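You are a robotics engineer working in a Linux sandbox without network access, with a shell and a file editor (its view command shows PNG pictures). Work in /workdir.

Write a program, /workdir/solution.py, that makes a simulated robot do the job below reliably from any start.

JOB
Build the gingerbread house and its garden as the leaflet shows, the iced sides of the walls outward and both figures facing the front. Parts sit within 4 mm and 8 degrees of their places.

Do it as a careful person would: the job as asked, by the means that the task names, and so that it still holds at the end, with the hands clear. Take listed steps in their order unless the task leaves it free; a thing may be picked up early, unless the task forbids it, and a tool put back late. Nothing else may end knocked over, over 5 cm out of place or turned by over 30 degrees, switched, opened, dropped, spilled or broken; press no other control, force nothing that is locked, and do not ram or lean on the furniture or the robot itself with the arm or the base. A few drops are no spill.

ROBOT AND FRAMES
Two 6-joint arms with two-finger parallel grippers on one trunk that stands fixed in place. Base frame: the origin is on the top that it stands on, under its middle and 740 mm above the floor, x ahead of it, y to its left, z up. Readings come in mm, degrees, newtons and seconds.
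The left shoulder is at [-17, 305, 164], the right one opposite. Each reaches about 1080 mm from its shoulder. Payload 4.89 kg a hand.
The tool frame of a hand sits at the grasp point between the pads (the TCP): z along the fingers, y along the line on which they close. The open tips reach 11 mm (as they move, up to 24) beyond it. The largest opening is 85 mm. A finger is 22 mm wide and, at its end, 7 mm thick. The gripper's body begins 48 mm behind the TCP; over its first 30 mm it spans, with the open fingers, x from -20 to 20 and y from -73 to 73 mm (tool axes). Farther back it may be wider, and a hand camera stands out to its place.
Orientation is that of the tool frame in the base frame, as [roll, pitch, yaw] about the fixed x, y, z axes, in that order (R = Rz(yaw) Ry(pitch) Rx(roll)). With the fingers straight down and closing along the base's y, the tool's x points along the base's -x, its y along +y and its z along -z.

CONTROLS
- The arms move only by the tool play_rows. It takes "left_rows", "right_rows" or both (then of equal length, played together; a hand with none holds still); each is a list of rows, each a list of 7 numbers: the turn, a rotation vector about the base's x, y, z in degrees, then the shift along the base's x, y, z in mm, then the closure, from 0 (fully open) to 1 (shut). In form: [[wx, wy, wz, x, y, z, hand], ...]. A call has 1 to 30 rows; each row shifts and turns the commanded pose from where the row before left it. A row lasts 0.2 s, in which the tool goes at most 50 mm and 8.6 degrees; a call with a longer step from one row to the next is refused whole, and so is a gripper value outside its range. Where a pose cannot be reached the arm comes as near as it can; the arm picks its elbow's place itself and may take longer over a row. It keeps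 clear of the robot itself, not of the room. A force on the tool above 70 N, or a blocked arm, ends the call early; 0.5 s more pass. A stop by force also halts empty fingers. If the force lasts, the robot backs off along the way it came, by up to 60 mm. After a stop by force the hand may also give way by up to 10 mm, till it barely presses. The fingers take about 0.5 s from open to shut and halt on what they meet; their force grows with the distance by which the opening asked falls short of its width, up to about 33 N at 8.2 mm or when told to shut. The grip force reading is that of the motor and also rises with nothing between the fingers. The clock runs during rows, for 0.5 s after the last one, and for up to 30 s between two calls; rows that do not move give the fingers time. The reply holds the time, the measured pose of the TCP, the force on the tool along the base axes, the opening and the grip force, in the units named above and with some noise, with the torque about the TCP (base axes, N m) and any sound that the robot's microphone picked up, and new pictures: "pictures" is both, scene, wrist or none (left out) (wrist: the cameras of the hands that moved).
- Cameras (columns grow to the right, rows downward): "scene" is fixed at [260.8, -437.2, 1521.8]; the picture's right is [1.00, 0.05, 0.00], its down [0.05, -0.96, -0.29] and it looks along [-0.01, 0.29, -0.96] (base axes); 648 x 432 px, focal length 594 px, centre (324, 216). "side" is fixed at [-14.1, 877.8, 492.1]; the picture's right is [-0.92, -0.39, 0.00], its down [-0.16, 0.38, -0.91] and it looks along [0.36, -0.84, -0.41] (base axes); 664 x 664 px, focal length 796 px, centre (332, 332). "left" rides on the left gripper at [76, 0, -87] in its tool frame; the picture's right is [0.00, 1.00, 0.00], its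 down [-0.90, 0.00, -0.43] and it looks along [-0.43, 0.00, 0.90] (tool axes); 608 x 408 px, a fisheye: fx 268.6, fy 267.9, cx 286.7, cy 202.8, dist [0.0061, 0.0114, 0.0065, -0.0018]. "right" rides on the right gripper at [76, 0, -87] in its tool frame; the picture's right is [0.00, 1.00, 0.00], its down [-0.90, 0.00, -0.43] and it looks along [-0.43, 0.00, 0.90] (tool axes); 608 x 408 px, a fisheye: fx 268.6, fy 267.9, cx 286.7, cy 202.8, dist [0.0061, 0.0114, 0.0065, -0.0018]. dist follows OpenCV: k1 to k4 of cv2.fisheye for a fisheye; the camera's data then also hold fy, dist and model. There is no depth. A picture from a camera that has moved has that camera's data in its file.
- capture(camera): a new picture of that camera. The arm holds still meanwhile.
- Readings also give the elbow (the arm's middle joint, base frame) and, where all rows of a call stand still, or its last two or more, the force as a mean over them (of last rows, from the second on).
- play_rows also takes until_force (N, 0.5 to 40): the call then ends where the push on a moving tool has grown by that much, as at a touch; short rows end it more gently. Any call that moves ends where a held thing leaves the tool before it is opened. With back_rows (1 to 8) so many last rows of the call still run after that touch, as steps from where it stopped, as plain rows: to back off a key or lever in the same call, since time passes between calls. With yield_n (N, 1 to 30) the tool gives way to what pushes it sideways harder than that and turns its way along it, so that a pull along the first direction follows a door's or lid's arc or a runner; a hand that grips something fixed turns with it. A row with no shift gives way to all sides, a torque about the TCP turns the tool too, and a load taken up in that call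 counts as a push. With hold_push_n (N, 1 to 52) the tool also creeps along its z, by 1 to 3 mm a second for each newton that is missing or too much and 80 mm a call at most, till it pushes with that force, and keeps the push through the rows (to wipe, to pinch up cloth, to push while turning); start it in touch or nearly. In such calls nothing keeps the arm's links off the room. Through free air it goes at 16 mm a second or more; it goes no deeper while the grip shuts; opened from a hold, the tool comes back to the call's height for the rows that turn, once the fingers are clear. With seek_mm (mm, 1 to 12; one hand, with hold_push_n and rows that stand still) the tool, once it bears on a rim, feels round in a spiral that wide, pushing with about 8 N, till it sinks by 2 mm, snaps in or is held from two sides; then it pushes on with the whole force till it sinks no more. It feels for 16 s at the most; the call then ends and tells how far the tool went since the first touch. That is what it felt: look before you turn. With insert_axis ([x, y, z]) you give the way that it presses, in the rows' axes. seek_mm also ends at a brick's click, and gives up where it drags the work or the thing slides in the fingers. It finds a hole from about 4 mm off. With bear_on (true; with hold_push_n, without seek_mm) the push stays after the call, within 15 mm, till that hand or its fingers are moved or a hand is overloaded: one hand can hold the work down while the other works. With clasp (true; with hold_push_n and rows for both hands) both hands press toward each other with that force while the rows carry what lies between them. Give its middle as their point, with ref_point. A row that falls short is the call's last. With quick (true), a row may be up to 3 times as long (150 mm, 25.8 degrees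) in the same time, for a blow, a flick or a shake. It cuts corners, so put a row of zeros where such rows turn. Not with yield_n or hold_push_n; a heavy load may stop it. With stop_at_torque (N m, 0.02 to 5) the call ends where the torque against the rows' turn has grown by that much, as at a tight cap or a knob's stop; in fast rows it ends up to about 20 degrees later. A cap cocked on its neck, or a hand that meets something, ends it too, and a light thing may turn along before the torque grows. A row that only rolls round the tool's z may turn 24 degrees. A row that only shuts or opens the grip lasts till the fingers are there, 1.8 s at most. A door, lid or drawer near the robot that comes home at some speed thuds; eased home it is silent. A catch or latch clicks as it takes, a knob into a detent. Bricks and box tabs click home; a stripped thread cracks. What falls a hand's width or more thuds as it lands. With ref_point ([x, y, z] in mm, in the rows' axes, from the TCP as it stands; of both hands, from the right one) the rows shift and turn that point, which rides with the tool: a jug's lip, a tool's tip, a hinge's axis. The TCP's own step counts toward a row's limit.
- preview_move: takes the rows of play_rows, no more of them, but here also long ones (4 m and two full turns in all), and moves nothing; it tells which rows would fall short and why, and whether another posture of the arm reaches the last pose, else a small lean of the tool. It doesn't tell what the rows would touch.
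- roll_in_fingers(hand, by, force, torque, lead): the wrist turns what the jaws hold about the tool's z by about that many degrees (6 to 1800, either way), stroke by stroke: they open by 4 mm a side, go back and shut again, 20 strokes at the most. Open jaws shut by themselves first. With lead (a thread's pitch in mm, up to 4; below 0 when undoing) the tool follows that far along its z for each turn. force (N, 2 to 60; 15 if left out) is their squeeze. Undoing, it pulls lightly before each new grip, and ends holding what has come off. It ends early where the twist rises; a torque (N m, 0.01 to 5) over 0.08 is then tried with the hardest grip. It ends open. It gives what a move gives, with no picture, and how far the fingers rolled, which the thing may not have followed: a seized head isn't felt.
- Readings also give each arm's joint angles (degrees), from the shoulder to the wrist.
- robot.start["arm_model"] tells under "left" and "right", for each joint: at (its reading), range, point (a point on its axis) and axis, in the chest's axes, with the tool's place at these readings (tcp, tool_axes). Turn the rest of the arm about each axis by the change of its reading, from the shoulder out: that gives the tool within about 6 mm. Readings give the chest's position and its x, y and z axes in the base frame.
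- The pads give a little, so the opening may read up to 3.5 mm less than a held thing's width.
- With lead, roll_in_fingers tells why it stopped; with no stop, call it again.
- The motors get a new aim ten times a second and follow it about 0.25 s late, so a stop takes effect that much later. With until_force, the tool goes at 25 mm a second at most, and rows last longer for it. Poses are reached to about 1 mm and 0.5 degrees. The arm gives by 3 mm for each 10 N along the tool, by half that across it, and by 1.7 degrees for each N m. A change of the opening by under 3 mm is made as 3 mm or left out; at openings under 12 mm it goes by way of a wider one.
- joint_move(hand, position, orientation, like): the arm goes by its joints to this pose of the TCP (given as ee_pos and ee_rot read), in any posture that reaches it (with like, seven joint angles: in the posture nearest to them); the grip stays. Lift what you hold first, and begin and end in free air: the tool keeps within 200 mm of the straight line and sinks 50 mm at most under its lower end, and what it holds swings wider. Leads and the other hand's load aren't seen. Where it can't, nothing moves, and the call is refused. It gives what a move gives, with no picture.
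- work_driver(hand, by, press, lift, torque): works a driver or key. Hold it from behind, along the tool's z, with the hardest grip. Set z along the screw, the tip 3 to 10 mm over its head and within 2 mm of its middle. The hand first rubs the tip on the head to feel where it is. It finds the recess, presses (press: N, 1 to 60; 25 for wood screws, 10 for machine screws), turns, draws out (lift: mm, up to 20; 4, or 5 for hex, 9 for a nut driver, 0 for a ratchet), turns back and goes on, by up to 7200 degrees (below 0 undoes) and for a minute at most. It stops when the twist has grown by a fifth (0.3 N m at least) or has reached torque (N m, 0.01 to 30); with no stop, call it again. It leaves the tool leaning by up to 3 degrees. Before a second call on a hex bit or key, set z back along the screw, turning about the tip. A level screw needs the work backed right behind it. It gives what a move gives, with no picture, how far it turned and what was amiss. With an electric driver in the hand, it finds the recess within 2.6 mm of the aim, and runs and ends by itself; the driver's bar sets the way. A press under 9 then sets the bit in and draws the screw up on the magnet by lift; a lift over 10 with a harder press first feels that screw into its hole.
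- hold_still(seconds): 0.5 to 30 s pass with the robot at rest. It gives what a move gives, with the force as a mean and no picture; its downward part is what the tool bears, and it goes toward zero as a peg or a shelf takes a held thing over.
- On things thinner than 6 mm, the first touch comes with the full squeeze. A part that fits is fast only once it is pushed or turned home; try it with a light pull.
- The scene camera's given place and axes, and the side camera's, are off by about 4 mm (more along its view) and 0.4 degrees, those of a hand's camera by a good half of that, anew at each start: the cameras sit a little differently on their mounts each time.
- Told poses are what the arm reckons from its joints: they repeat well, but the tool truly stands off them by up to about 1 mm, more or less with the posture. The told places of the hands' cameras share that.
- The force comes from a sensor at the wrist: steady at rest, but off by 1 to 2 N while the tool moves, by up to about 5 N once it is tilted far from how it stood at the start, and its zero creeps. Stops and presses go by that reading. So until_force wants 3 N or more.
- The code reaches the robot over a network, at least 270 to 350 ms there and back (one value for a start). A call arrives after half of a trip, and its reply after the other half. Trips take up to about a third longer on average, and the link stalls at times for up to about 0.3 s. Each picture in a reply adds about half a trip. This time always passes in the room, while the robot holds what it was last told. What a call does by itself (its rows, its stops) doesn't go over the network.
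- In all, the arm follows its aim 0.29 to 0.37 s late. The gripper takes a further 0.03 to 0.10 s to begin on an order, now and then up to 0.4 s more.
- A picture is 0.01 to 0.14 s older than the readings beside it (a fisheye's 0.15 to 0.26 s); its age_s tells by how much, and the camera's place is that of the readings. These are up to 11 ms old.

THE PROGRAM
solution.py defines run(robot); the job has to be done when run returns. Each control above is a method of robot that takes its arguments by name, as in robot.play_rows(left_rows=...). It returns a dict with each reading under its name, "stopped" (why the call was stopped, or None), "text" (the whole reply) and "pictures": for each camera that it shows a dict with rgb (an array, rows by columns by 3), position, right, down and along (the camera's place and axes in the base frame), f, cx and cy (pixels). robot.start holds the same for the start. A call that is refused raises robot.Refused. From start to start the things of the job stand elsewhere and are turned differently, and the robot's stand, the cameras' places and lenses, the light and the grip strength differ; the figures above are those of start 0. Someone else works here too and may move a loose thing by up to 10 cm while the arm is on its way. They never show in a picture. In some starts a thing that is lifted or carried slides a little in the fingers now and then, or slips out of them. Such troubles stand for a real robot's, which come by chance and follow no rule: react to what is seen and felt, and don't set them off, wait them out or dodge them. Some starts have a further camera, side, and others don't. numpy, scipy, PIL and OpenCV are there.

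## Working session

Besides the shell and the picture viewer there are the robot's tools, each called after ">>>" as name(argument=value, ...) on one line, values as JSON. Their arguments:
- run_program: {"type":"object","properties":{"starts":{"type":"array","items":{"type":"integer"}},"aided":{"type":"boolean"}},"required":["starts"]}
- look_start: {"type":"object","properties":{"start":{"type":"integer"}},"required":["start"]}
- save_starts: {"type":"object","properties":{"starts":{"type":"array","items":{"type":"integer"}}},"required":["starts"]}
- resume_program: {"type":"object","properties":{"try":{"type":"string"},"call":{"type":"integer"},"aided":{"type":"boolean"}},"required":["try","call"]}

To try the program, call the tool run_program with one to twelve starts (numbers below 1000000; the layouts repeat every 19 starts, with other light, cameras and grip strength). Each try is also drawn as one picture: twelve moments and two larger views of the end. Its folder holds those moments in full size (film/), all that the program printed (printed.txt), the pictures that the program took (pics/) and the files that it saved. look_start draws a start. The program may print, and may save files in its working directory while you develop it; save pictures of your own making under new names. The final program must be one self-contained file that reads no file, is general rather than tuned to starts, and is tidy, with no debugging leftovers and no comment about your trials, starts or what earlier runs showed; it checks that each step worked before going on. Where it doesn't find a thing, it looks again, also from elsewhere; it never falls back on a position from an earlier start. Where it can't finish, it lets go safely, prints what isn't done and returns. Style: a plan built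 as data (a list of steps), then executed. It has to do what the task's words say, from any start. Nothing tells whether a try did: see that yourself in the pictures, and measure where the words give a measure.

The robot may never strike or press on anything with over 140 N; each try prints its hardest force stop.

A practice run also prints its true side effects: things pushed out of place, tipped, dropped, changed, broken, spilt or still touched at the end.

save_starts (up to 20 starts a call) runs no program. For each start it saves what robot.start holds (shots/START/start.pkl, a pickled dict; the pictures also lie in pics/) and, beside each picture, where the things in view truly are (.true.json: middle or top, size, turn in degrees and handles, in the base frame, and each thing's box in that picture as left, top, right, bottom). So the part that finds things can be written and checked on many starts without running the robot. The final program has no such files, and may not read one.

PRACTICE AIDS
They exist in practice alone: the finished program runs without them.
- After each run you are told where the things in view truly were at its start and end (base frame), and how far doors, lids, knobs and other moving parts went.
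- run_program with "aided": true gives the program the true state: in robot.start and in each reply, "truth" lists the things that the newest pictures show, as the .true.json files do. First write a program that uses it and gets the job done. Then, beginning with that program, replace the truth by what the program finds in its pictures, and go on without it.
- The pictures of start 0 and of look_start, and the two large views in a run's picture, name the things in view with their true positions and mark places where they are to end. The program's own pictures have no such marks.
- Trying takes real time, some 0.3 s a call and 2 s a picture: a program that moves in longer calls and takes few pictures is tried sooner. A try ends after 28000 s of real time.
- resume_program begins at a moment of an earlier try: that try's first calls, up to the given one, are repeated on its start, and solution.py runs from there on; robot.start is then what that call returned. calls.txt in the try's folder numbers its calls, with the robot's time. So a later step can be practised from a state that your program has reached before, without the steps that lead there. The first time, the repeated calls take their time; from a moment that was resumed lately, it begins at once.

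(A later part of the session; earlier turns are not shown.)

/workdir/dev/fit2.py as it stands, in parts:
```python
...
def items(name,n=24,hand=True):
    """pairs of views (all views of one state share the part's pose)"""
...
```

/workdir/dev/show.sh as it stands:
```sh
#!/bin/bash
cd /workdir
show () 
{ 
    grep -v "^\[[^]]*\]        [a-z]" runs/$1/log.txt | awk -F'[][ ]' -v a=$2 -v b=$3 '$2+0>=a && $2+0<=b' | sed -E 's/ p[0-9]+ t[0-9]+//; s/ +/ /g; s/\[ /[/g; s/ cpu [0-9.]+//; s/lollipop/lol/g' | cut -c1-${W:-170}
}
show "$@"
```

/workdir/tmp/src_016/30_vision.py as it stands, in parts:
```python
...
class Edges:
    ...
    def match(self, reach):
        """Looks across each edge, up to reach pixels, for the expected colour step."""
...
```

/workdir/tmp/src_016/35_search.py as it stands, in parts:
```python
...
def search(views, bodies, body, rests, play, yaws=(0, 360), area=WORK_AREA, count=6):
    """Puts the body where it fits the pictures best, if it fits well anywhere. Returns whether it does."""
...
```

>>> run_program(starts=[38,39,40,41,42,43,44,45,46,47,48,49])

```text
start 38: the program ran to its end; ended at 2345 s after 835 calls; force stops 0; side effects: none; picture: runs/019_start38/film.png
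truly, at the start (base frame, mm): iced house board middle [269.0, 64.0, 13.0], turned -5.0 degrees; gingerbread gable middle [365.0, 278.0, 60.0], turned -92.0 degrees; gingerbread gable middle [335.0, -189.0, 60.0], turned -89.0 degrees; gingerbread wall middle [318.0, 258.0, 36.0], turned -92.0 degrees; gingerbread wall middle [289.0, -168.0, 36.0], turned -89.0 degrees; forked tree half middle [321.0, 342.0, 38.0], turned -92.0 degrees; forked tree half middle [290.0, -251.0, 38.0], turned -89.0 degrees; pointed tree half middle [369.0, 390.0, 46.0], turned -92.0 degrees; pointed tree half middle [336.0, -301.0, 46.0], turned -89.0 degrees; gingerbread man middle [323.0, 404.0, 40.0], turned -92.0 degrees; snowman biscuit middle [290.0, -313.0, 41.0], turned -89.0 degrees; biscuit fence middle [218.0, 391.0, 26.0], turned -92.0 degrees; biscuit fence middle [186.0, -299.0, 26.0], turned -89.0 degrees; gingerbread roof panel middle [211.0, 279.0, 20.0], turned -92.0 degrees; lollipop middle [263.0, 415.0, 18.0], turned 163.0 degrees; gingerbread roof panel middle [181.0, -187.0, 20.0], turned -89.0 degrees
truly, at the end (base frame, mm): iced house board middle [269.0, 64.0, 13.0], turned -5.0 degrees; gingerbread gable middle [276.0, 148.0, 64.0], turned 175.0 degrees; gingerbread gable middle [268.0, 52.0, 64.0], turned -5.0 degrees; gingerbread wall middle [227.0, 104.0, 40.0], turned -95.0 degrees; gingerbread wall middle [319.0, 96.0, 40.0], turned 85.0 degrees; forked tree half middle [167.0, 126.0, 42.0], turned 85.0 degrees; forked tree half middle [381.0, 106.0, 42.0], turned 85.0 degrees; pointed tree half middle [167.0, 126.0, 50.0], turned -5.0 degrees; pointed tree half middle [382.0, 106.0, 50.0], turned 175.0 degrees; gingerbread man middle [230.0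, 10.0, 44.0], turned -5.0 degrees; snowman biscuit middle [304.0, 3.0, 45.0], turned -5.0 degrees; biscuit fence middle [462.0, -287.0, 4.0], turned 22.0 degrees; biscuit fence middle [166.0, -17.0, 30.0], turned -5.0 degrees; gingerbread roof panel middle [309.0, 97.0, 100.0], turned -95.0 degrees; lollipop middle [159.0, 42.0, 41.0], turned 156.0 degrees; gingerbread roof panel middle [235.0, 103.0, 100.0], turned 85.0 degrees
right fence: the fence does not sit in the fingers as it did
right fence: the fence does not sit in the fingers as it did
right fence: the fence does not sit in the fingers as it did
right fence: the fence does not sit in the fingers as it did
right fence: the fence does not sit in the fingers as it did
right fence: the fence does not sit in the fingers as it did
right fence: the fence does not go into its place
right fence: there is no way to bring the right fence to its place
right fence: the fence does not sit in the fingers as it did
right fence: the fence has shifted too far in the fingers
Not done: right fence

start 39: the program ran to its end; ended at 2638 s after 881 calls; force stops 0; side effects: none; picture: runs/019_start39/film.png
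truly, at the start (base frame, mm): iced house board middle [247.0, 150.0, 13.0], turned -89.0 degrees; gingerbread gable middle [347.0, 384.0, 60.0], turned -92.0 degrees; gingerbread gable middle [347.0, -93.0, 60.0], turned -90.0 degrees; gingerbread wall middle [300.0, 364.0, 36.0], turned -92.0 degrees; gingerbread wall middle [301.0, -71.0, 36.0], turned -90.0 degrees; forked tree half middle [303.0, 448.0, 38.0], turned -92.0 degrees; forked tree half middle [301.0, -155.0, 38.0], turned -90.0 degrees; pointed tree half middle [351.0, 496.0, 46.0], turned -92.0 degrees; pointed tree half middle [347.0, -205.0, 46.0], turned -90.0 degrees; gingerbread man middle [305.0, 510.0, 40.0], turned -92.0 degrees; snowman biscuit middle [301.0, -217.0, 41.0], turned -90.0 degrees; biscuit fence middle [201.0, 497.0, 26.0], turned -92.0 degrees; biscuit fence middle [197.0, -201.0, 26.0], turned -90.0 degrees; gingerbread roof panel middle [193.0, 386.0, 20.0], turned -92.0 degrees; lollipop middle [156.0, 541.0, 18.0], turned 27.0 degrees; gingerbread roof panel middle [193.0, -89.0, 20.0], turned -90.0 degrees
truly, at the end (base frame, mm): iced house board middle [247.0, 150.0, 13.0], turned -89.0 degrees; gingerbread gable middle [332.0, 151.0, 64.0], turned 91.0 degrees; gingerbread gable middle [234.0, 150.0, 64.0], turned -90.0 degrees; gingerbread wall middle [282.0, 196.0, 40.0], turned -179.0 degrees; gingerbread wall middle [284.0, 103.0, 40.0], turned 1.0 degrees; forked tree half middle [298.0, 258.0, 42.0], turned 1.0 degrees; forked tree half middle [300.0, 43.0, 42.0], turned 1.0 degrees; pointed tree half middle [297.0, 258.0, 50.0], turned 90.0 degrees; pointed tree half middle [300.0, 43.0, 50.0], turned 91.0 degrees; gingerbread man middle [188.0,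 183.0, 44.0], turned -89.0 degrees; snowman biscuit middle [190.0, 110.0, 45.0], turned -89.0 degrees; biscuit fence middle [158.0, 53.0, 30.0], turned 90.0 degrees; biscuit fence middle [156.0, 245.0, 30.0], turned 91.0 degrees; gingerbread roof panel middle [295.0, 114.0, 100.0], turned 1.0 degrees; lollipop middle [214.0, 256.0, 41.0], turned -55.0 degrees; gingerbread roof panel middle [283.0, 187.0, 100.0], turned -179.0 degrees
snowman: the snowman has slipped out of the fingers
snowman: there is no way to bring the snowman to its place
snowman: there is no way to bring the snowman to its place
snowman: there is no way to bring the snowman to its place
purple lollipop: it is not plain where the stem of the purple lollipop points
purple lollipop: it is not plain where the stem of the purple lollipop points
purple lollipop: it is not plain where the stem of the purple lollipop points
The house and its garden are built.

start 40: the program ran to its end; ended at 1608 s after 606 calls; force stops 0; side effects: none; picture: runs/019_start40/film.png
truly, at the start (base frame, mm): iced house board middle [255.0, 100.0, 13.0], turned -90.0 degrees; gingerbread gable middle [348.0, 333.0, 60.0], turned -93.0 degrees; gingerbread gable middle [347.0, -143.0, 60.0], turned -90.0 degrees; gingerbread wall middle [300.0, 314.0, 36.0], turned -93.0 degrees; gingerbread wall middle [301.0, -121.0, 36.0], turned -90.0 degrees; forked tree half middle [305.0, 398.0, 38.0], turned -93.0 degrees; forked tree half middle [301.0, -205.0, 38.0], turned -90.0 degrees; pointed tree half middle [353.0, 445.0, 46.0], turned -93.0 degrees; pointed tree half middle [347.0, -255.0, 46.0], turned -90.0 degrees; gingerbread man middle [308.0, 459.0, 40.0], turned -93.0 degrees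; snowman biscuit middle [301.0, -267.0, 41.0], turned -90.0 degrees; biscuit fence middle [203.0, 449.0, 26.0], turned -93.0 degrees; biscuit fence middle [197.0, -251.0, 26.0], turned -90.0 degrees; gingerbread roof panel middle [194.0, 337.0, 20.0], turned -93.0 degrees; lollipop middle [255.0, 454.0, 37.0], turned -93.0 degrees; gingerbread roof panel middle [176.0, -123.0, 20.0], turned -95.0 degrees
truly, at the end (base frame, mm): iced house board middle [255.0, 100.0, 13.0], turned -90.0 degrees; gingerbread gable middle [340.0, 100.0, 64.0], turned 90.0 degrees; gingerbread gable middle [243.0, 100.0, 64.0], turned -90.0 degrees; gingerbread wall middle [292.0, 146.0, 40.0], turned -180.0 degrees; gingerbread wall middle [291.0, 54.0, 40.0], turned 0.0 degrees; forked tree half middle [308.0, 208.0, 42.0], turned -180.0 degrees; forked tree half middle [307.0, -8.0, 42.0], turned 0.0 degrees; pointed tree half middle [308.0, 208.0, 50.0], turned -90.0 degrees; pointed tree half middle [307.0, -8.0, 50.0], turned -90.0 degrees; gingerbread man middle [197.0, 135.0, 44.0], turned -90.0 degrees; snowman biscuit middle [197.0, 60.0, 45.0], turned -90.0 degrees; biscuit fence middle [165.0, 4.0, 30.0], turned -90.0 degrees; biscuit fence middle [165.0, 196.0, 30.0], turned 90.0 degrees; gingerbread roof panel middle [291.0, 63.0, 100.0], turned -1.0 degrees; lollipop middle [222.0, 209.0, 41.0], turned 12.0 degrees; gingerbread roof panel middle [291.0, 137.0, 100.0], turned -1.0 degrees
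The house and its garden are built.

start 41: the program ran to its end; ended at 1947 s after 742 calls; force stops 0; side effects: none; picture: runs/019_start41/film.png
truly, at the start (base frame, mm): iced house board middle [303.0, 153.0, 13.0], turned -91.0 degrees; gingerbread gable middle [397.0, 393.0, 60.0], turned -90.0 degrees; gingerbread gable middle [400.0, -83.0, 60.0], turned -83.0 degrees; gingerbread wall middle [351.0, 371.0, 36.0], turned -90.0 degrees; gingerbread wall middle [351.0, -67.0, 36.0], turned -83.0 degrees; forked tree half middle [351.0, 455.0, 38.0], turned -90.0 degrees; forked tree half middle [361.0, -150.0, 38.0], turned -83.0 degrees; pointed tree half middle [397.0, 505.0, 46.0], turned -90.0 degrees; pointed tree half middle [413.0, -194.0, 46.0], turned -83.0 degrees; gingerbread man middle [351.0, 517.0, 40.0], turned -90.0 degrees; snowman biscuit middle [369.0, -212.0, 41.0], turned -83.0 degrees; biscuit fence middle [247.0, 501.0, 26.0], turned -90.0 degrees; biscuit fence middle [263.0, -208.0, 26.0], turned -83.0 degrees; gingerbread roof panel middle [243.0, 389.0, 20.0], turned -90.0 degrees; lollipop middle [186.0, 481.0, 18.0], turned 80.0 degrees; gingerbread roof panel middle [246.0, -97.0, 20.0], turned -83.0 degrees
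truly, at the end (base frame, mm): iced house board middle [303.0, 153.0, 13.0], turned -91.0 degrees; gingerbread gable middle [388.0, 152.0, 64.0], turned 89.0 degrees; gingerbread gable middle [291.0, 154.0, 64.0], turned -91.0 degrees; gingerbread wall middle [341.0, 199.0, 40.0], turned 179.0 degrees; gingerbread wall middle [338.0, 106.0, 40.0], turned -1.0 degrees; forked tree half middle [357.0, 260.0, 42.0], turned -1.0 degrees; forked tree half middle [353.0, 45.0, 42.0], turned 179.0 degrees; pointed tree half middle [357.0, 260.0, 50.0], turned 89.0 degrees; pointed tree half middle [353.0, 45.0, 50.0], turned -91.0 degrees; gingerbread man middle [246.0, 188.0, 44.0], turned -90.0 degrees; snowman biscuit middle [245.0, 113.0, 45.0], turned -91.0 degrees; biscuit fence middle [212.0, 58.0, 30.0], turned 89.0 degrees; biscuit fence middle [214.0, 250.0, 30.0], turned -90.0 degrees; gingerbread roof panel middle [339.0, 116.0, 100.0], turned -1.0 degrees; lollipop middle [271.0, 260.0, 41.0], turned 179.0 degrees; gingerbread roof panel middle [340.0, 189.0, 100.0], turned 179.0 degrees
The house and its garden are built.

start 42: the program ran to its end; ended at 1306 s after 520 calls; force stops 0; side effects: none; picture: runs/019_start42/film.png
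truly, at the start (base frame, mm): iced house board middle [271.0, 123.0, 13.0], turned -175.0 degrees; gingerbread gable middle [346.0, 388.0, 60.0], turned -88.0 degrees; gingerbread gable middle [347.0, -93.0, 60.0], turned -90.0 degrees; gingerbread wall middle [301.0, 365.0, 36.0], turned -88.0 degrees; gingerbread wall middle [301.0, -71.0, 36.0], turned -90.0 degrees; forked tree half middle [298.0, 449.0, 38.0], turned -88.0 degrees; forked tree half middle [301.0, -155.0, 38.0], turned -90.0 degrees; pointed tree half middle [342.0, 500.0, 46.0], turned -88.0 degrees; pointed tree half middle [347.0, -205.0, 46.0], turned -90.0 degrees; gingerbread man middle [296.0, 510.0, 40.0], turned -88.0 degrees; snowman biscuit middle [301.0, -217.0, 41.0], turned -90.0 degrees; biscuit fence middle [192.0, 491.0, 26.0], turned -88.0 degrees; biscuit fence middle [197.0, -201.0, 26.0], turned -90.0 degrees; gingerbread roof panel middle [245.0, 331.0, 20.0], turned 94.0 degrees; lollipop middle [257.0, 546.0, 18.0], turned -21.0 degrees; gingerbread roof panel middle [193.0, -89.0, 20.0], turned -90.0 degrees
truly, at the end (base frame, mm): iced house board middle [218.0, 106.0, 13.0], turned -177.0 degrees; gingerbread gable middle [216.0, 118.0, 64.0], turned -177.0 degrees; gingerbread gable middle [222.0, 16.0, 64.0], turned 3.0 degrees; gingerbread wall middle [174.0, 67.0, 40.0], turned -87.0 degrees; gingerbread wall middle [267.0, 72.0, 40.0], turned 93.0 degrees; forked tree half middle [113.0, 47.0, 42.0], turned -87.0 degrees; forked tree half middle [328.0, 60.0, 42.0], turned -86.0 degrees; pointed tree half middle [298.0, 448.0, 46.0], turned -88.0 degrees; pointed tree half middle [329.0, 60.0, 50.0], turned 3.0 degrees; gingerbread man middle [296.0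, 510.0, 40.0], turned -88.0 degrees; snowman biscuit middle [301.0, -217.0, 41.0], turned -90.0 degrees; biscuit fence middle [192.0, 491.0, 26.0], turned -88.0 degrees; biscuit fence middle [197.0, -201.0, 26.0], turned -90.0 degrees; gingerbread roof panel middle [182.0, 67.0, 100.0], turned 93.0 degrees; lollipop middle [257.0, 546.0, 18.0], turned -21.0 degrees; gingerbread roof panel middle [256.0, 72.0, 100.0], turned -87.0 degrees
back gable: the board is not where it was
right forked tree half: the forked tree half does not go into its place
Not done: right pointed tree half, gingerbread man, snowman, orange lollipop, purple lollipop, left fence, right fence

start 43: the program ran to its end; ended at 1753 s after 656 calls; force stops 0; side effects: none; picture: runs/019_start43/film.png
truly, at the start (base frame, mm): iced house board middle [305.0, 100.0, 13.0], turned -90.0 degrees; gingerbread gable middle [397.0, 343.0, 60.0], turned -90.0 degrees; gingerbread gable middle [397.0, -143.0, 60.0], turned -90.0 degrees; gingerbread wall middle [351.0, 321.0, 36.0], turned -90.0 degrees; gingerbread wall middle [351.0, -121.0, 36.0], turned -90.0 degrees; forked tree half middle [351.0, 405.0, 38.0], turned -90.0 degrees; forked tree half middle [351.0, -205.0, 38.0], turned -90.0 degrees; pointed tree half middle [397.0, 455.0, 46.0], turned -90.0 degrees; pointed tree half middle [397.0, -255.0, 46.0], turned -90.0 degrees; gingerbread man middle [351.0, 467.0, 40.0], turned -90.0 degrees; snowman biscuit middle [351.0, -267.0, 41.0], turned -90.0 degrees; biscuit fence middle [247.0, 451.0, 26.0], turned -90.0 degrees; biscuit fence middle [247.0, -251.0, 26.0], turned -90.0 degrees; gingerbread roof panel middle [228.0, 334.0, 20.0], turned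 -38.0 degrees; lollipop middle [333.0, 490.0, 10.0], turned 8.0 degrees; gingerbread roof panel middle [224.0, -130.0, 20.0], turned 80.0 degrees
truly, at the end (base frame, mm): iced house board middle [305.0, 100.0, 13.0], turned -90.0 degrees; gingerbread gable middle [389.0, 100.0, 64.0], turned 90.0 degrees; gingerbread gable middle [293.0, 99.0, 64.0], turned -90.0 degrees; gingerbread wall middle [341.0, 146.0, 40.0], turned 180.0 degrees; gingerbread wall middle [341.0, 54.0, 40.0], turned 0.0 degrees; forked tree half middle [357.0, 208.0, 42.0], turned 0.0 degrees; forked tree half middle [357.0, -8.0, 42.0], turned 0.0 degrees; pointed tree half middle [358.0, 208.0, 50.0], turned 90.0 degrees; pointed tree half middle [357.0, -8.0, 50.0], turned -90.0 degrees; gingerbread man middle [247.0, 134.0, 44.0], turned -90.0 degrees; snowman biscuit middle [247.0, 59.0, 45.0], turned -90.0 degrees; biscuit fence middle [215.0, 4.0, 30.0], turned 90.0 degrees; biscuit fence middle [215.0, 195.0, 30.0], turned -89.0 degrees; gingerbread roof panel middle [341.0, 63.0, 100.0], turned -180.0 degrees; lollipop middle [270.0, 209.0, 41.0], turned 134.0 degrees; gingerbread roof panel middle [341.0, 136.0, 100.0], turned 0.0 degrees
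The house and its garden are built.

start 44: the program ran to its end; ended at 2483 s after 906 calls; force stops 0; side effects: none; picture: runs/019_start44/film.png
truly, at the start (base frame, mm): iced house board middle [246.0, 51.0, 13.0], turned -90.0 degrees; gingerbread gable middle [348.0, 292.0, 60.0], turned -89.0 degrees; gingerbread gable middle [347.0, -193.0, 60.0], turned -90.0 degrees; gingerbread wall middle [302.0, 269.0, 36.0], turned -89.0 degrees; gingerbread wall middle [301.0, -171.0, 36.0], turned -90.0 degrees; forked tree half middle [301.0, 353.0, 38.0], turned -89.0 degrees; forked tree half middle [301.0, -255.0, 38.0], turned -90.0 degrees; pointed tree half middle [346.0, 404.0, 46.0], turned -89.0 degrees; pointed tree half middle [347.0, -305.0, 46.0], turned -90.0 degrees; gingerbread man middle [300.0, 415.0, 40.0], turned -89.0 degrees; snowman biscuit middle [301.0, -317.0, 41.0], turned -90.0 degrees; biscuit fence middle [196.0, 398.0, 26.0], turned -89.0 degrees; biscuit fence middle [197.0, -301.0, 26.0], turned -90.0 degrees; gingerbread roof panel middle [194.0, 286.0, 20.0], turned -89.0 degrees; lollipop middle [248.0, 406.0, 37.0], turned -89.0 degrees; gingerbread roof panel middle [193.0, -189.0, 20.0], turned -90.0 degrees
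truly, at the end (base frame, mm): iced house board middle [246.0, 51.0, 13.0], turned -90.0 degrees; gingerbread gable middle [330.0, 51.0, 64.0], turned 90.0 degrees; gingerbread gable middle [233.0, 51.0, 64.0], turned -90.0 degrees; gingerbread wall middle [281.0, 97.0, 40.0], turned 180.0 degrees; gingerbread wall middle [282.0, 4.0, 40.0], turned 0.0 degrees; forked tree half middle [298.0, 158.0, 42.0], turned -180.0 degrees; forked tree half middle [298.0, -58.0, 42.0], turned 0.0 degrees; pointed tree half middle [298.0, 159.0, 50.0], turned 90.0 degrees; pointed tree half middle [298.0, -58.0, 50.0], turned 91.0 degrees; gingerbread man middle [188.0, 84.0, 44.0], turned -90.0 degrees; snowman biscuit middle [187.0, 11.0, 45.0], turned -90.0 degrees; biscuit fence middle [155.0, -45.0, 30.0], turned -90.0 degrees; biscuit fence middle [156.0, 147.0, 30.0], turned -90.0 degrees; gingerbread roof panel middle [281.0, 14.0, 100.0], turned 0.0 degrees; lollipop middle [211.0, 160.0, 41.0], turned -105.0 degrees; gingerbread roof panel middle [282.0, 88.0, 100.0], turned 0.0 degrees
The house and its garden are built.

start 45: the program ran to its end; ended at 1643 s after 641 calls; force stops 0; side effects: none; picture: runs/019_start45/film.png
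truly, at the start (base frame, mm): iced house board middle [304.0, 97.0, 13.0], turned -89.0 degrees; gingerbread gable middle [381.0, 338.0, 60.0], turned -93.0 degrees; gingerbread gable middle [410.0, -142.0, 60.0], turned -89.0 degrees; gingerbread wall middle [334.0, 318.0, 36.0], turned -93.0 degrees; gingerbread wall middle [363.0, -121.0, 36.0], turned -89.0 degrees; forked tree half middle [338.0, 402.0, 38.0], turned -93.0 degrees; forked tree half middle [365.0, -205.0, 38.0], turned -89.0 degrees; pointed tree half middle [386.0, 450.0, 46.0], turned -93.0 degrees; pointed tree half middle [412.0, -254.0, 46.0], turned -89.0 degrees; gingerbread man middle [341.0, 464.0, 40.0], turned -93.0 degrees; snowman biscuit middle [366.0, -267.0, 41.0], turned -89.0 degrees; biscuit fence middle [236.0, 453.0, 26.0], turned -93.0 degrees; biscuit fence middle [262.0, -253.0, 26.0], turned -89.0 degrees; gingerbread roof panel middle [227.0, 341.0, 20.0], turned -93.0 degrees; lollipop middle [203.0, 486.0, 18.0], turned 4.0 degrees; gingerbread roof panel middle [256.0, -141.0, 20.0], turned -89.0 degrees
truly, at the end (base frame, mm): iced house board middle [304.0, 97.0, 13.0], turned -89.0 degrees; gingerbread gable middle [388.0, 98.0, 64.0], turned 91.0 degrees; gingerbread gable middle [291.0, 96.0, 64.0], turned -88.0 degrees; gingerbread wall middle [339.0, 144.0, 40.0], turned -179.0 degrees; gingerbread wall middle [341.0, 51.0, 40.0], turned 1.0 degrees; forked tree half middle [354.0, 205.0, 42.0], turned -179.0 degrees; forked tree half middle [357.0, -10.0, 42.0], turned -179.0 degrees; pointed tree half middle [354.0, 205.0, 50.0], turned 91.0 degrees; pointed tree half middle [357.0, -9.0, 50.0], turned -89.0 degrees; gingerbread man middle [245.0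, 130.0, 44.0], turned -89.0 degrees; snowman biscuit middle [246.0, 55.0, 45.0], turned -89.0 degrees; biscuit fence middle [216.0, -1.0, 30.0], turned 91.0 degrees; biscuit fence middle [212.0, 191.0, 30.0], turned 91.0 degrees; gingerbread roof panel middle [340.0, 60.0, 100.0], turned 1.0 degrees; lollipop middle [269.0, 205.0, 41.0], turned -43.0 degrees; gingerbread roof panel middle [339.0, 134.0, 100.0], turned 1.0 degrees
front gable: the gable has slipped out of the fingers
left roof panel: the roof panel has slipped out of the fingers
The house and its garden are built.

start 46: the program ran to its end; ended at 1935 s after 745 calls; force stops 0; side effects: gb lolly1 broken; picture: runs/019_start46/film.png
truly, at the start (base frame, mm): iced house board middle [238.0, 163.0, 13.0], turned 10.0 degrees; gingerbread gable middle [347.0, 393.0, 60.0], turned -90.0 degrees; gingerbread gable middle [344.0, -91.0, 60.0], turned -87.0 degrees; gingerbread wall middle [301.0, 371.0, 36.0], turned -90.0 degrees; gingerbread wall middle [297.0, -72.0, 36.0], turned -87.0 degrees; forked tree half middle [301.0, 455.0, 38.0], turned -90.0 degrees; forked tree half middle [301.0, -156.0, 38.0], turned -87.0 degrees; pointed tree half middle [347.0, 505.0, 46.0], turned -90.0 degrees; pointed tree half middle [350.0, -203.0, 46.0], turned -87.0 degrees; gingerbread man middle [301.0, 517.0, 40.0], turned -90.0 degrees; snowman biscuit middle [305.0, -218.0, 41.0], turned -87.0 degrees; biscuit fence middle [197.0, 501.0, 26.0], turned -90.0 degrees; biscuit fence middle [200.0, -208.0, 26.0], turned -87.0 degrees; gingerbread roof panel middle [193.0, 389.0, 20.0], turned -90.0 degrees; lollipop middle [266.0, 524.0, 18.0], turned -161.0 degrees; gingerbread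 roof panel middle [190.0, -96.0, 20.0], turned -87.0 degrees
truly, at the end (base frame, mm): iced house board middle [238.0, 163.0, 13.0], turned 10.0 degrees; gingerbread gable middle [223.0, 246.0, 64.0], turned -170.0 degrees; gingerbread gable middle [241.0, 150.0, 64.0], turned 10.0 degrees; gingerbread wall middle [186.0, 190.0, 40.0], turned -80.0 degrees; gingerbread wall middle [278.0, 206.0, 40.0], turned 100.0 degrees; forked tree half middle [122.0, 195.0, 42.0], turned -80.0 degrees; forked tree half middle [335.0, 233.0, 42.0], turned 100.0 degrees; pointed tree half middle [122.0, 195.0, 50.0], turned -170.0 degrees; pointed tree half middle [336.0, 233.0, 50.0], turned -170.0 degrees; gingerbread man middle [214.0, 100.0, 44.0], turned 11.0 degrees; snowman biscuit middle [288.0, 113.0, 45.0], turned 10.0 degrees; biscuit fence middle [348.0, 92.0, 30.0], turned -170.0 degrees; biscuit fence middle [160.0, 58.0, 30.0], turned 11.0 degrees; gingerbread roof panel middle [269.0, 204.0, 100.0], turned 100.0 degrees; lollipop middle [139.0, 109.0, 41.0], turned 53.0 degrees; gingerbread roof panel middle [196.0, 193.0, 100.0], turned -80.0 degrees
right fence: the fence does not sit in the fingers as it did
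right fence: the fence does not sit in the fingers as it did
right fence: the fence does not sit in the fingers as it did
The house and its garden are built.

start 47: the program ran to its end; ended at 1426 s after 567 calls; force stops 0; side effects: none; picture: runs/019_start47/film.png
truly, at the start (base frame, mm): iced house board middle [241.0, 149.0, 13.0], turned -93.0 degrees; gingerbread gable middle [340.0, 396.0, 60.0], turned -89.0 degrees; gingerbread gable middle [347.0, -93.0, 60.0], turned -90.0 degrees; gingerbread wall middle [295.0, 372.0, 36.0], turned -89.0 degrees; gingerbread wall middle [301.0, -71.0, 36.0], turned -90.0 degrees; forked tree half middle [293.0, 456.0, 38.0], turned -89.0 degrees; forked tree half middle [301.0, -155.0, 38.0], turned -90.0 degrees; pointed tree half middle [337.0, 508.0, 46.0], turned -89.0 degrees; pointed tree half middle [347.0, -205.0, 46.0], turned -90.0 degrees; gingerbread man middle [291.0, 518.0, 40.0], turned -89.0 degrees; snowman biscuit middle [301.0, -217.0, 41.0], turned -90.0 degrees; biscuit fence middle [188.0, 500.0, 26.0], turned -89.0 degrees; biscuit fence middle [197.0, -201.0, 26.0], turned -90.0 degrees; gingerbread roof panel middle [187.0, 388.0, 20.0], turned -89.0 degrees; lollipop middle [234.0, 553.0, 10.0], turned 178.0 degrees; gingerbread roof panel middle [193.0, -89.0, 20.0], turned -90.0 degrees
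truly, at the end (base frame, mm): iced house board middle [241.0, 149.0, 13.0], turned -93.0 degrees; gingerbread gable middle [326.0, 145.0, 64.0], turned 87.0 degrees; gingerbread gable middle [229.0, 150.0, 64.0], turned -93.0 degrees; gingerbread wall middle [280.0, 194.0, 40.0], turned 177.0 degrees; gingerbread wall middle [275.0, 101.0, 40.0], turned -3.0 degrees; forked tree half middle [298.0, 255.0, 42.0], turned -3.0 degrees; forked tree half middle [287.0, 39.0, 42.0], turned -3.0 degrees; pointed tree half middle [298.0, 255.0, 50.0], turned 87.0 degrees; pointed tree half middle [288.0, 39.0, 50.0], turned -92.0 degrees; gingerbread man middle [185.0, 186.0, 44.0], turned -92.0 degrees; snowman biscuit middle [181.0, 113.0, 45.0], turned -93.0 degrees; biscuit fence middle [146.0, 58.0, 30.0], turned -93.0 degrees; biscuit fence middle [156.0, 250.0, 30.0], turned -92.0 degrees; gingerbread roof panel middle [275.0, 111.0, 100.0], turned -3.0 degrees; lollipop middle [212.0, 258.0, 41.0], turned -63.0 degrees; gingerbread roof panel middle [279.0, 184.0, 100.0], turned 177.0 degrees
The house and its garden are built.

start 48: the program ran to its end; ended at 2244 s after 835 calls; force stops 0; side effects: none; picture: runs/019_start48/film.png
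truly, at the start (base frame, mm): iced house board middle [294.0, 91.0, 13.0], turned -90.0 degrees; gingerbread gable middle [397.0, 340.0, 60.0], turned -88.0 degrees; gingerbread gable middle [401.0, -146.0, 60.0], turned -90.0 degrees; gingerbread wall middle [352.0, 316.0, 36.0], turned -88.0 degrees; gingerbread wall middle [355.0, -124.0, 36.0], turned -90.0 degrees; forked tree half middle [348.0, 400.0, 38.0], turned -88.0 degrees; forked tree half middle [355.0, -208.0, 38.0], turned -90.0 degrees; pointed tree half middle [392.0, 452.0, 46.0], turned -88.0 degrees; pointed tree half middle [401.0, -258.0, 46.0], turned -90.0 degrees; gingerbread man middle [346.0, 462.0, 40.0], turned -88.0 degrees; snowman biscuit middle [355.0, -270.0, 41.0], turned -90.0 degrees; biscuit fence middle [243.0, 442.0, 26.0], turned -88.0 degrees; biscuit fence middle [251.0, -253.0, 26.0], turned -90.0 degrees; gingerbread roof panel middle [243.0, 330.0, 20.0], turned -88.0 degrees; lollipop middle [191.0, 480.0, 10.0], turned -43.0 degrees; gingerbread roof panel middle [247.0, -141.0, 20.0], turned -90.0 degrees
truly, at the end (base frame, mm): iced house board middle [344.0, 89.0, 13.0], turned -92.0 degrees; gingerbread gable middle [429.0, 87.0, 64.0], turned 88.0 degrees; gingerbread gable middle [333.0, 90.0, 64.0], turned -91.0 degrees; gingerbread wall middle [381.0, 134.0, 40.0], turned 178.0 degrees; gingerbread wall middle [380.0, 42.0, 40.0], turned -1.0 degrees; forked tree half middle [399.0, 196.0, 42.0], turned -1.0 degrees; forked tree half middle [393.0, -20.0, 42.0], turned -2.0 degrees; pointed tree half middle [399.0, 196.0, 50.0], turned 88.0 degrees; pointed tree half middle [393.0, -20.0, 50.0], turned 88.0 degrees; gingerbread man middle [288.0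, 125.0, 44.0], turned -91.0 degrees; snowman biscuit middle [285.0, 51.0, 45.0], turned -91.0 degrees; biscuit fence middle [252.0, -5.0, 30.0], turned 88.0 degrees; biscuit fence middle [257.0, 187.0, 30.0], turned 89.0 degrees; gingerbread roof panel middle [379.0, 52.0, 100.0], turned 178.0 degrees; lollipop middle [314.0, 197.0, 41.0], turned 123.0 degrees; gingerbread roof panel middle [382.0, 125.0, 100.0], turned 178.0 degrees
back gable: the board is not where it was
candy stick: the candy stick has slipped out of the fingers
right fence: the fence does not sit in the fingers as it did
right fence: the fence does not sit in the fingers as it did
right fence: the fence does not sit in the fingers as it did
right fence: the fence does not sit in the fingers as it did
right fence: the fence does not sit in the fingers as it did
The house and its garden are built.

start 49: the program ran to its end; ended at 1861 s after 699 calls; force stops 0; side effects: none; picture: runs/019_start49/film.png
truly, at the start (base frame, mm): iced house board middle [294.0, 51.0, 13.0], turned -92.0 degrees; gingerbread gable middle [388.0, 297.0, 60.0], turned -89.0 degrees; gingerbread gable middle [380.0, -194.0, 60.0], turned -89.0 degrees; gingerbread wall middle [343.0, 274.0, 36.0], turned -89.0 degrees; gingerbread wall middle [334.0, -172.0, 36.0], turned -89.0 degrees; forked tree half middle [340.0, 358.0, 38.0], turned -89.0 degrees; forked tree half middle [335.0, -256.0, 38.0], turned -89.0 degrees; pointed tree half middle [385.0, 409.0, 46.0], turned -89.0 degrees; pointed tree half middle [382.0, -306.0, 46.0], turned -89.0 degrees; gingerbread man middle [339.0, 420.0, 40.0], turned -89.0 degrees; snowman biscuit middle [336.0, -318.0, 41.0], turned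 -89.0 degrees; biscuit fence middle [235.0, 401.0, 26.0], turned -89.0 degrees; biscuit fence middle [232.0, -304.0, 26.0], turned -89.0 degrees; gingerbread roof panel middle [234.0, 289.0, 20.0], turned -89.0 degrees; lollipop middle [287.0, 410.0, 37.0], turned -89.0 degrees; gingerbread roof panel middle [226.0, -192.0, 20.0], turned -89.0 degrees
truly, at the end (base frame, mm): iced house board middle [224.0, 49.0, 13.0], turned -93.0 degrees; gingerbread gable middle [309.0, 46.0, 64.0], turned 88.0 degrees; gingerbread gable middle [212.0, 50.0, 64.0], turned -93.0 degrees; gingerbread wall middle [262.0, 94.0, 40.0], turned 177.0 degrees; gingerbread wall middle [259.0, 1.0, 40.0], turned -2.0 degrees; forked tree half middle [281.0, 155.0, 42.0], turned 177.0 degrees; forked tree half middle [272.0, -61.0, 42.0], turned -3.0 degrees; pointed tree half middle [282.0, 156.0, 50.0], turned -93.0 degrees; pointed tree half middle [272.0, -61.0, 50.0], turned -93.0 degrees; gingerbread man middle [168.0, 85.0, 44.0], turned -93.0 degrees; snowman biscuit middle [164.0, 11.0, 45.0], turned -93.0 degrees; biscuit fence middle [130.0, -42.0, 30.0], turned -93.0 degrees; biscuit fence middle [139.0, 149.0, 30.0], turned 87.0 degrees; gingerbread roof panel middle [259.0, 11.0, 100.0], turned 177.0 degrees; lollipop middle [196.0, 157.0, 41.0], turned 91.0 degrees; gingerbread roof panel middle [262.0, 85.0, 100.0], turned -3.0 degrees
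back gable: the board is not where it was
right fence: the fence does not sit in the fingers as it did
right fence: the fence does not sit in the fingers as it did
The house and its garden are built.
```

```bash
cd /workdir; cat > dev/sum.py <<'EOF'
import glob,re,sys
# one line a run: what took more than one go
for d in sorted(glob.glob(f'/workdir/runs/{sys.argv[1]}*')):
    out=[]; steps={}; cur=None
    for l in open(d+'/log.txt'):
        c=re.match(r'\[(\d+)',l)
        if m:=re.search(r'STEP (.*) (\d+)$',l): cur=steps.setdefault(m[1],[f'@{c[1]}'])
        elif cur is None: continue
        elif m:=re.search(r'pick (left|right) ([a-z ]+) \[.*grip (\d) tilt (\d+)',l): cur.append(f'{m[1][0].upper()}g{m[3]}t{m[4]}')
        elif m:=re.search(r'placed (rack|table)',l): cur.append(m[1])
        elif m:=re.search(r'LEAN (\w).* r (\S+) z',l): cur.append(f'{m[1]}{m[2]}')
        elif m:=re.search(r'SETBACK (.*)',l): cur.append('!'+' '.join(m[1].split()[-3:]))
        elif 'let go' in l: cur.append('letgo')
    print(d[-11:],' | '.join(k.replace(' tree half','').replace(' lollipop','')+' '+' '.join(v) for k,v in steps.items() if len(v)>2))
EOF
python3 dev/sum.py 019
```

```text
019_start38 orange @405 Lg1t50 o1.7 | purple @440 Rg1t60 p5.4 Lg0t0 p0.6 | right fence @536 Lg2t24 !as it did !as it did !as it did rack Lg2t24 !as it did !as it did !as it did !into its place letgo !to its place Rg1t36 !as it did !in the fingers letgo
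019_start39 snowman @366 Rg0t12 !of the fingers !to its place !to its place !to its place Rg1t35 rack Rg0t12 | orange @605 Lg1t50 table Lg1t50 o3.1 | purple @668 Lg1t30 !purple lollipop points !purple lollipop points !purple lollipop points table Lg1t40 p4.3 | right fence @828 Lg2t24 o4.0 p4.2
019_start40 orange @399 Lg0t10 o2.2 | purple @435 Rg1t40 p5.1 Rg0t0 p2.7 | right fence @528 Lg2t36 rack Lg0t0 o1.5 p2.1
019_start41 orange @429 Lg1t30 o5.9 Lg0t0 o2.1 | purple @501 Rg1t30 p4.2 Lg0t0 p4.2 o2.5 p5.0 Lg0t0 p2.2 o3.6 p2.0 | right fence @570 Lg0t36 o2.1 p4.5
019_start42 back gable @32 Rg0t0 !where it was | right forked @273 Lg0t0 !into its place | right pointed @358 Lg0t0 rack Lg0t0 rack Lg0t0 rack Lg0t0 rack Lg0t1 rack Lg0t0 rack
019_start43 orange @408 Lg1t50 o4.9 Lg0t0 o3.0 | purple @478 Rg1t40 table Rg1t40 p5.3 Rg0t10 p1.8 | right fence @603 Lg2t24 o3.2 p1.0
019_start44 orange @416 Lg0t10 o1.8 Lg0t0 o5.5 Lg0t10 o2.1 o2.2 p5.5 Lg0t0 o3.8 o3.5 p2.7 | purple @456 Rg1t60 p3.9 Rg0t0 p4.8 Rg0t0 p4.3 o5.4 Rg0t10 p5.4 Rg0t0 p2.7 o5.3 | right fence @519 Lg0t48 rack Lg0t12 o3.1 p5.1
019_start45 front gable @59 Rg0t0 !of the fingers Lg0t0 | left roof panel @182 Rg0t0 !of the fingers Lg0t13 | orange @460 Rg2t37 table Lg1t30 o3.0 | purple @524 Rg2t49 p3.8 | right fence @585 Lg2t24 o4.0 p3.7
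019_start46 orange @409 Lg1t50 o3.7 Lg0t0 o2.5 o3.3 p1.1 | purple @447 Rg2t26 p5.8 Lg0t0 p4.6 Lg0t0 p4.1 | right fence @580 Lg2t24 !as it did !as it did !as it did rack Lg0t0 o5.1
019_start47 orange @397 Lg1t50 o1.7 | purple @432 Rg1t30 p1.6 | right fence @489 Lg2t36 rack Lg0t0 o1.6 p1.9
019_start48 back gable @32 Lg0t0 !where it was | candy stick @223 Rg0t0 !of the fingers Rg0t10 | orange @439 Lg1t40 table Lg1t40 o3.9 Lg0t10 o2.2 o2.2 p2.3 | purple @501 Rg2t48 p4.9 Rg0t0 p1.5 | right fence @589 Lg2t24 !as it did !as it did !as it did rack Rg0t1 !as it did !as it did o5.6
019_start49 back gable @32 Lg0t0 !where it was | orange @405 Lg0t0 o2.3 Lg0t0 o2.8 o3.4 p1.5 | purple @438 Rg2t26 p5.6 Rg0t0 p2.1 | right fence @542 Rg2t0 !as it did !as it did o5.1
```

```bash
cd /workdir; export OMP_NUM_THREADS=1; dev/show.sh 019_start38 536 600 | grep -v "felt\|survey" | head -24; dev/show.sh 019_start49 542 580 | grep -v "felt\|survey"| head -16; cat dev/s2.py; grep -n "def fence_shape" -A14 src/20_kit.py
```

```text
[536] fit 2 board 0.71/1380 [-0. -0.1 -0. 0. 0. 0. ]; fence 0.76/328 [-0.3 -0.1 -0.6 -0.4 -0.2 0.1]; gingerbread man 0.77/238 ; gable 0.84/333 ; orange lol 0.32/63
[536] placed left fence off by [-0.3 -0.1 -0.6 -0.4 -0.2 0.1]
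[536] STEP right fence 0
[536] chose right fence [356.8 -34.3 12. -0. -0. -5.1] cost 7.1
[536] pick left fence [218.4 391. 7.9 0. -0.1 -91.9] grip 2 tilt 24 tool in part [0. 3.2 31.1 180. 24. 90. ]
[539] fit 1 tray 0.67/580 [0.2 -0.1 -0. 0. 0. 0. ]; fence 0.75/248 [-0.1 -0.2 0.3 0. 0.2 -0. ]
[541] fit 2 tray 0.70/1079 [0.2 0.1 -0. 0. 0. 0. ]; fence 0.78/593 [-0.1 -0.3 0.1 -0.1 -0. -0. ]
[544] grip 70.0 -> 71.5 3.8
[549] fit 2 board 0.62/1270 [-0.4 0.3 0. -0. 0. 0.1]; gable 0.74/328 ; snowman 0.68/236 ; purple lol 0.47/24
[549] held doubt [-0.4 0.3 0.1 -0.5 -0.1 -0.1] w 71.5 4.3 on board [95.6 -90.4 50.3 0. -0.4 179.9]
[552] fit 2 board 0.55/1179 [0. -0.5 0. 0. -0. 0. ]; gable 0.71/298 ; snowman 0.68/208 ; purple lol 0.38/36
[552] SETBACK the fence does not sit in the fingers as it did
[572] STEP right fence 1
[577] fit 2 board 0.68/1355 [-0.6 0.5 0. 0. 0. -0.1]; gable 0.76/107 ; snowman 0.66/120 ; purple lol 0.47/41
[577] held doubt [0.3 0. -0.5 -0.2 -0.2 -0.3] w 71.5 3.9 on board [96.2 -90.9 50.4 -0.4 -0.2 -179.6]
[580] fit 2 board 0.65/1294 [0.1 -0.5 -0. 0. 0. 0.1]; gable 0.65/84 ; snowman 0.69/89 ; purple lol 0.50/62
[580] SETBACK the fence does not sit in the fingers as it did
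[590] STEP right fence 2
[596] fit 2 board 0.63/1183 [-0.9 0.7 0. -0. 0. -0. ]; gable 0.75/99 ; snowman 0.66/93 ; purple lol 0.59/38
[596] held doubt [-0.2 -0. 0.1 0.1 -0.1 0.2] w 71.5 3.8 on board [96.8 -89.9 49.4 -0.2 0.1 179.6]
[599] fit 2 board 0.59/1107 [0.2 -0.7 -0. 0. 0. 0. ]; gable 0.65/74 ; snowman 0.54/30 ; purple lol 0.57/56
[599] SETBACK the fence does not sit in the fingers as it did
[542] fit 2 board 0.79/1095 [0.3 -0.2 -0. 0. -0. 0. ]; fence 0.75/347 [-0.1 0.1 -0.1 -0.1 -0.2 -0. ]; gingerbread man 0.74/30 ; gable 0.56/35 ; orange lol 0.19/97
[542] placed left fence off by [-0.1 0.1 -0.1 -0.1 -0.2 -0. ]
[542] STEP right fence 0
[542] chose right fence [129.5 -42.7 12.3 -0.2 -0. -92.6] cost 7.7
[542] pick right fence [235.1 400.6 7.9 0. -0.1 -88.5] grip 2 tilt 0 tool in part [0. 0. 31.8 180. 0. 90. ]
[546] fit 1 tray 0.92/572 [0.9 -0.1 -0. 0. 0. -0. ]; fence 0.70/204 [-0. -0.4 0.1 -0. 0.4 0.1]
[548] fit 2 tray 0.90/1177 [0.2 0.2 -0. -0. 0. 0. ]; fence 0.78/477 [-0.1 0. 0.7 -0.2 0.3 -0.3]
[551] grip 70.0 -> 71.6 3.7
[557] fit 2 board 0.79/1468 [-0.7 0.2 0. 0. -0. -0.1]; gable 0.57/61 ; snowman 0.64/74 ; purple lol 0.74/89
[557] held doubt [0.1 1. 0.3 -0.5 -0. -0. ] w 71.6 3.2 on board [96.3 -89.6 49.4 -0.1 -0.4 -179.9]
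[560] fit 2 board 0.74/1245 [-0.2 -0.1 0. 0. -0. -0. ]; gable 0.52/32 ; snowman 0.64/80 ; purple lol 0.70/87
[560] SETBACK the fence does not sit in the fingers as it did
[577] STEP right fence 1
# usage: s2.py RUN:name:first-last ... : overlays of all captures in a range of calls
exec(open('/workdir/dev/lib.py').read())
opts=dict(a.split('=') for a in sys.argv[1:] if '=' in a); ims=[]
for spec in [a for a in sys.argv[1:] if '=' not in a]:
    run,name,rng=spec.split(':'); R=Run(run); a,b=map(int,rng.split('-'))
    for c in range(a,b+1):
        if R.log[c][0]=='capture':
            im=np.ascontiguousarray(R.show(c,[name],k=int(opts.get('k',4)),pad=int(opts.get('pad',25)))); cv2.putText(im,str(c),(3,12),0,0.45,(255,255,0),1); ims.append(im)
save('/workdir/tmp/a.png',grid(ims,int(opts.get('n',4))))
78:def fence_shape():
79-    pickets = [box(x - 4.7, x + 4.7, 0, 29.6) + [(x, 35.5)] for x in np.arange(-2, 3) * 15.6]
80-    return biscuit([box(-35.9, 35.9, 0, 11.2), box(-35.9, 35.9, 20.2, 25.5), *pickets], ICING)
81-
82-
83-def snowman_shape():
84-    rounds = [arc(0, 23.2, 15.7, 0, 340, 18), arc(0, 45, 11.3, 0, 340, 18)]
85-    hat = [box(-9.9, 9.9, 54, 57), box(-6.4, 6.4, 54.5, 65)]
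86-    piping = [(inset(outline, 0.5), ICING) for outline in rounds] + [(inset(outline, 0.7), BLACK) for outline in hat]
87-    return biscuit([box(-15.8, 15.8, 0, 10.3), *rounds, *hat], piping=piping + [(box(-10, 10, 33.7, 38.2), RED)])
88-
89-
90-def man_shape():
91-    face = [*both_sides(arc(3.6, 57, 1.6, 0, 300, 6)), arc(0, 53.2, 7, 200, 340, 5)]
92-    piping = [(outline, ICING) for outline in face + both_sides(box(15.1, 18.7, 33.5, 44.1))]
```

```bash
cd /workdir; export OMP_NUM_THREADS=1; python3 dev/s2.py 019_start38:fence:548-552 019_start49:fence:555-560 n=4 k=3 pad=10
```

```text
(no output)
```

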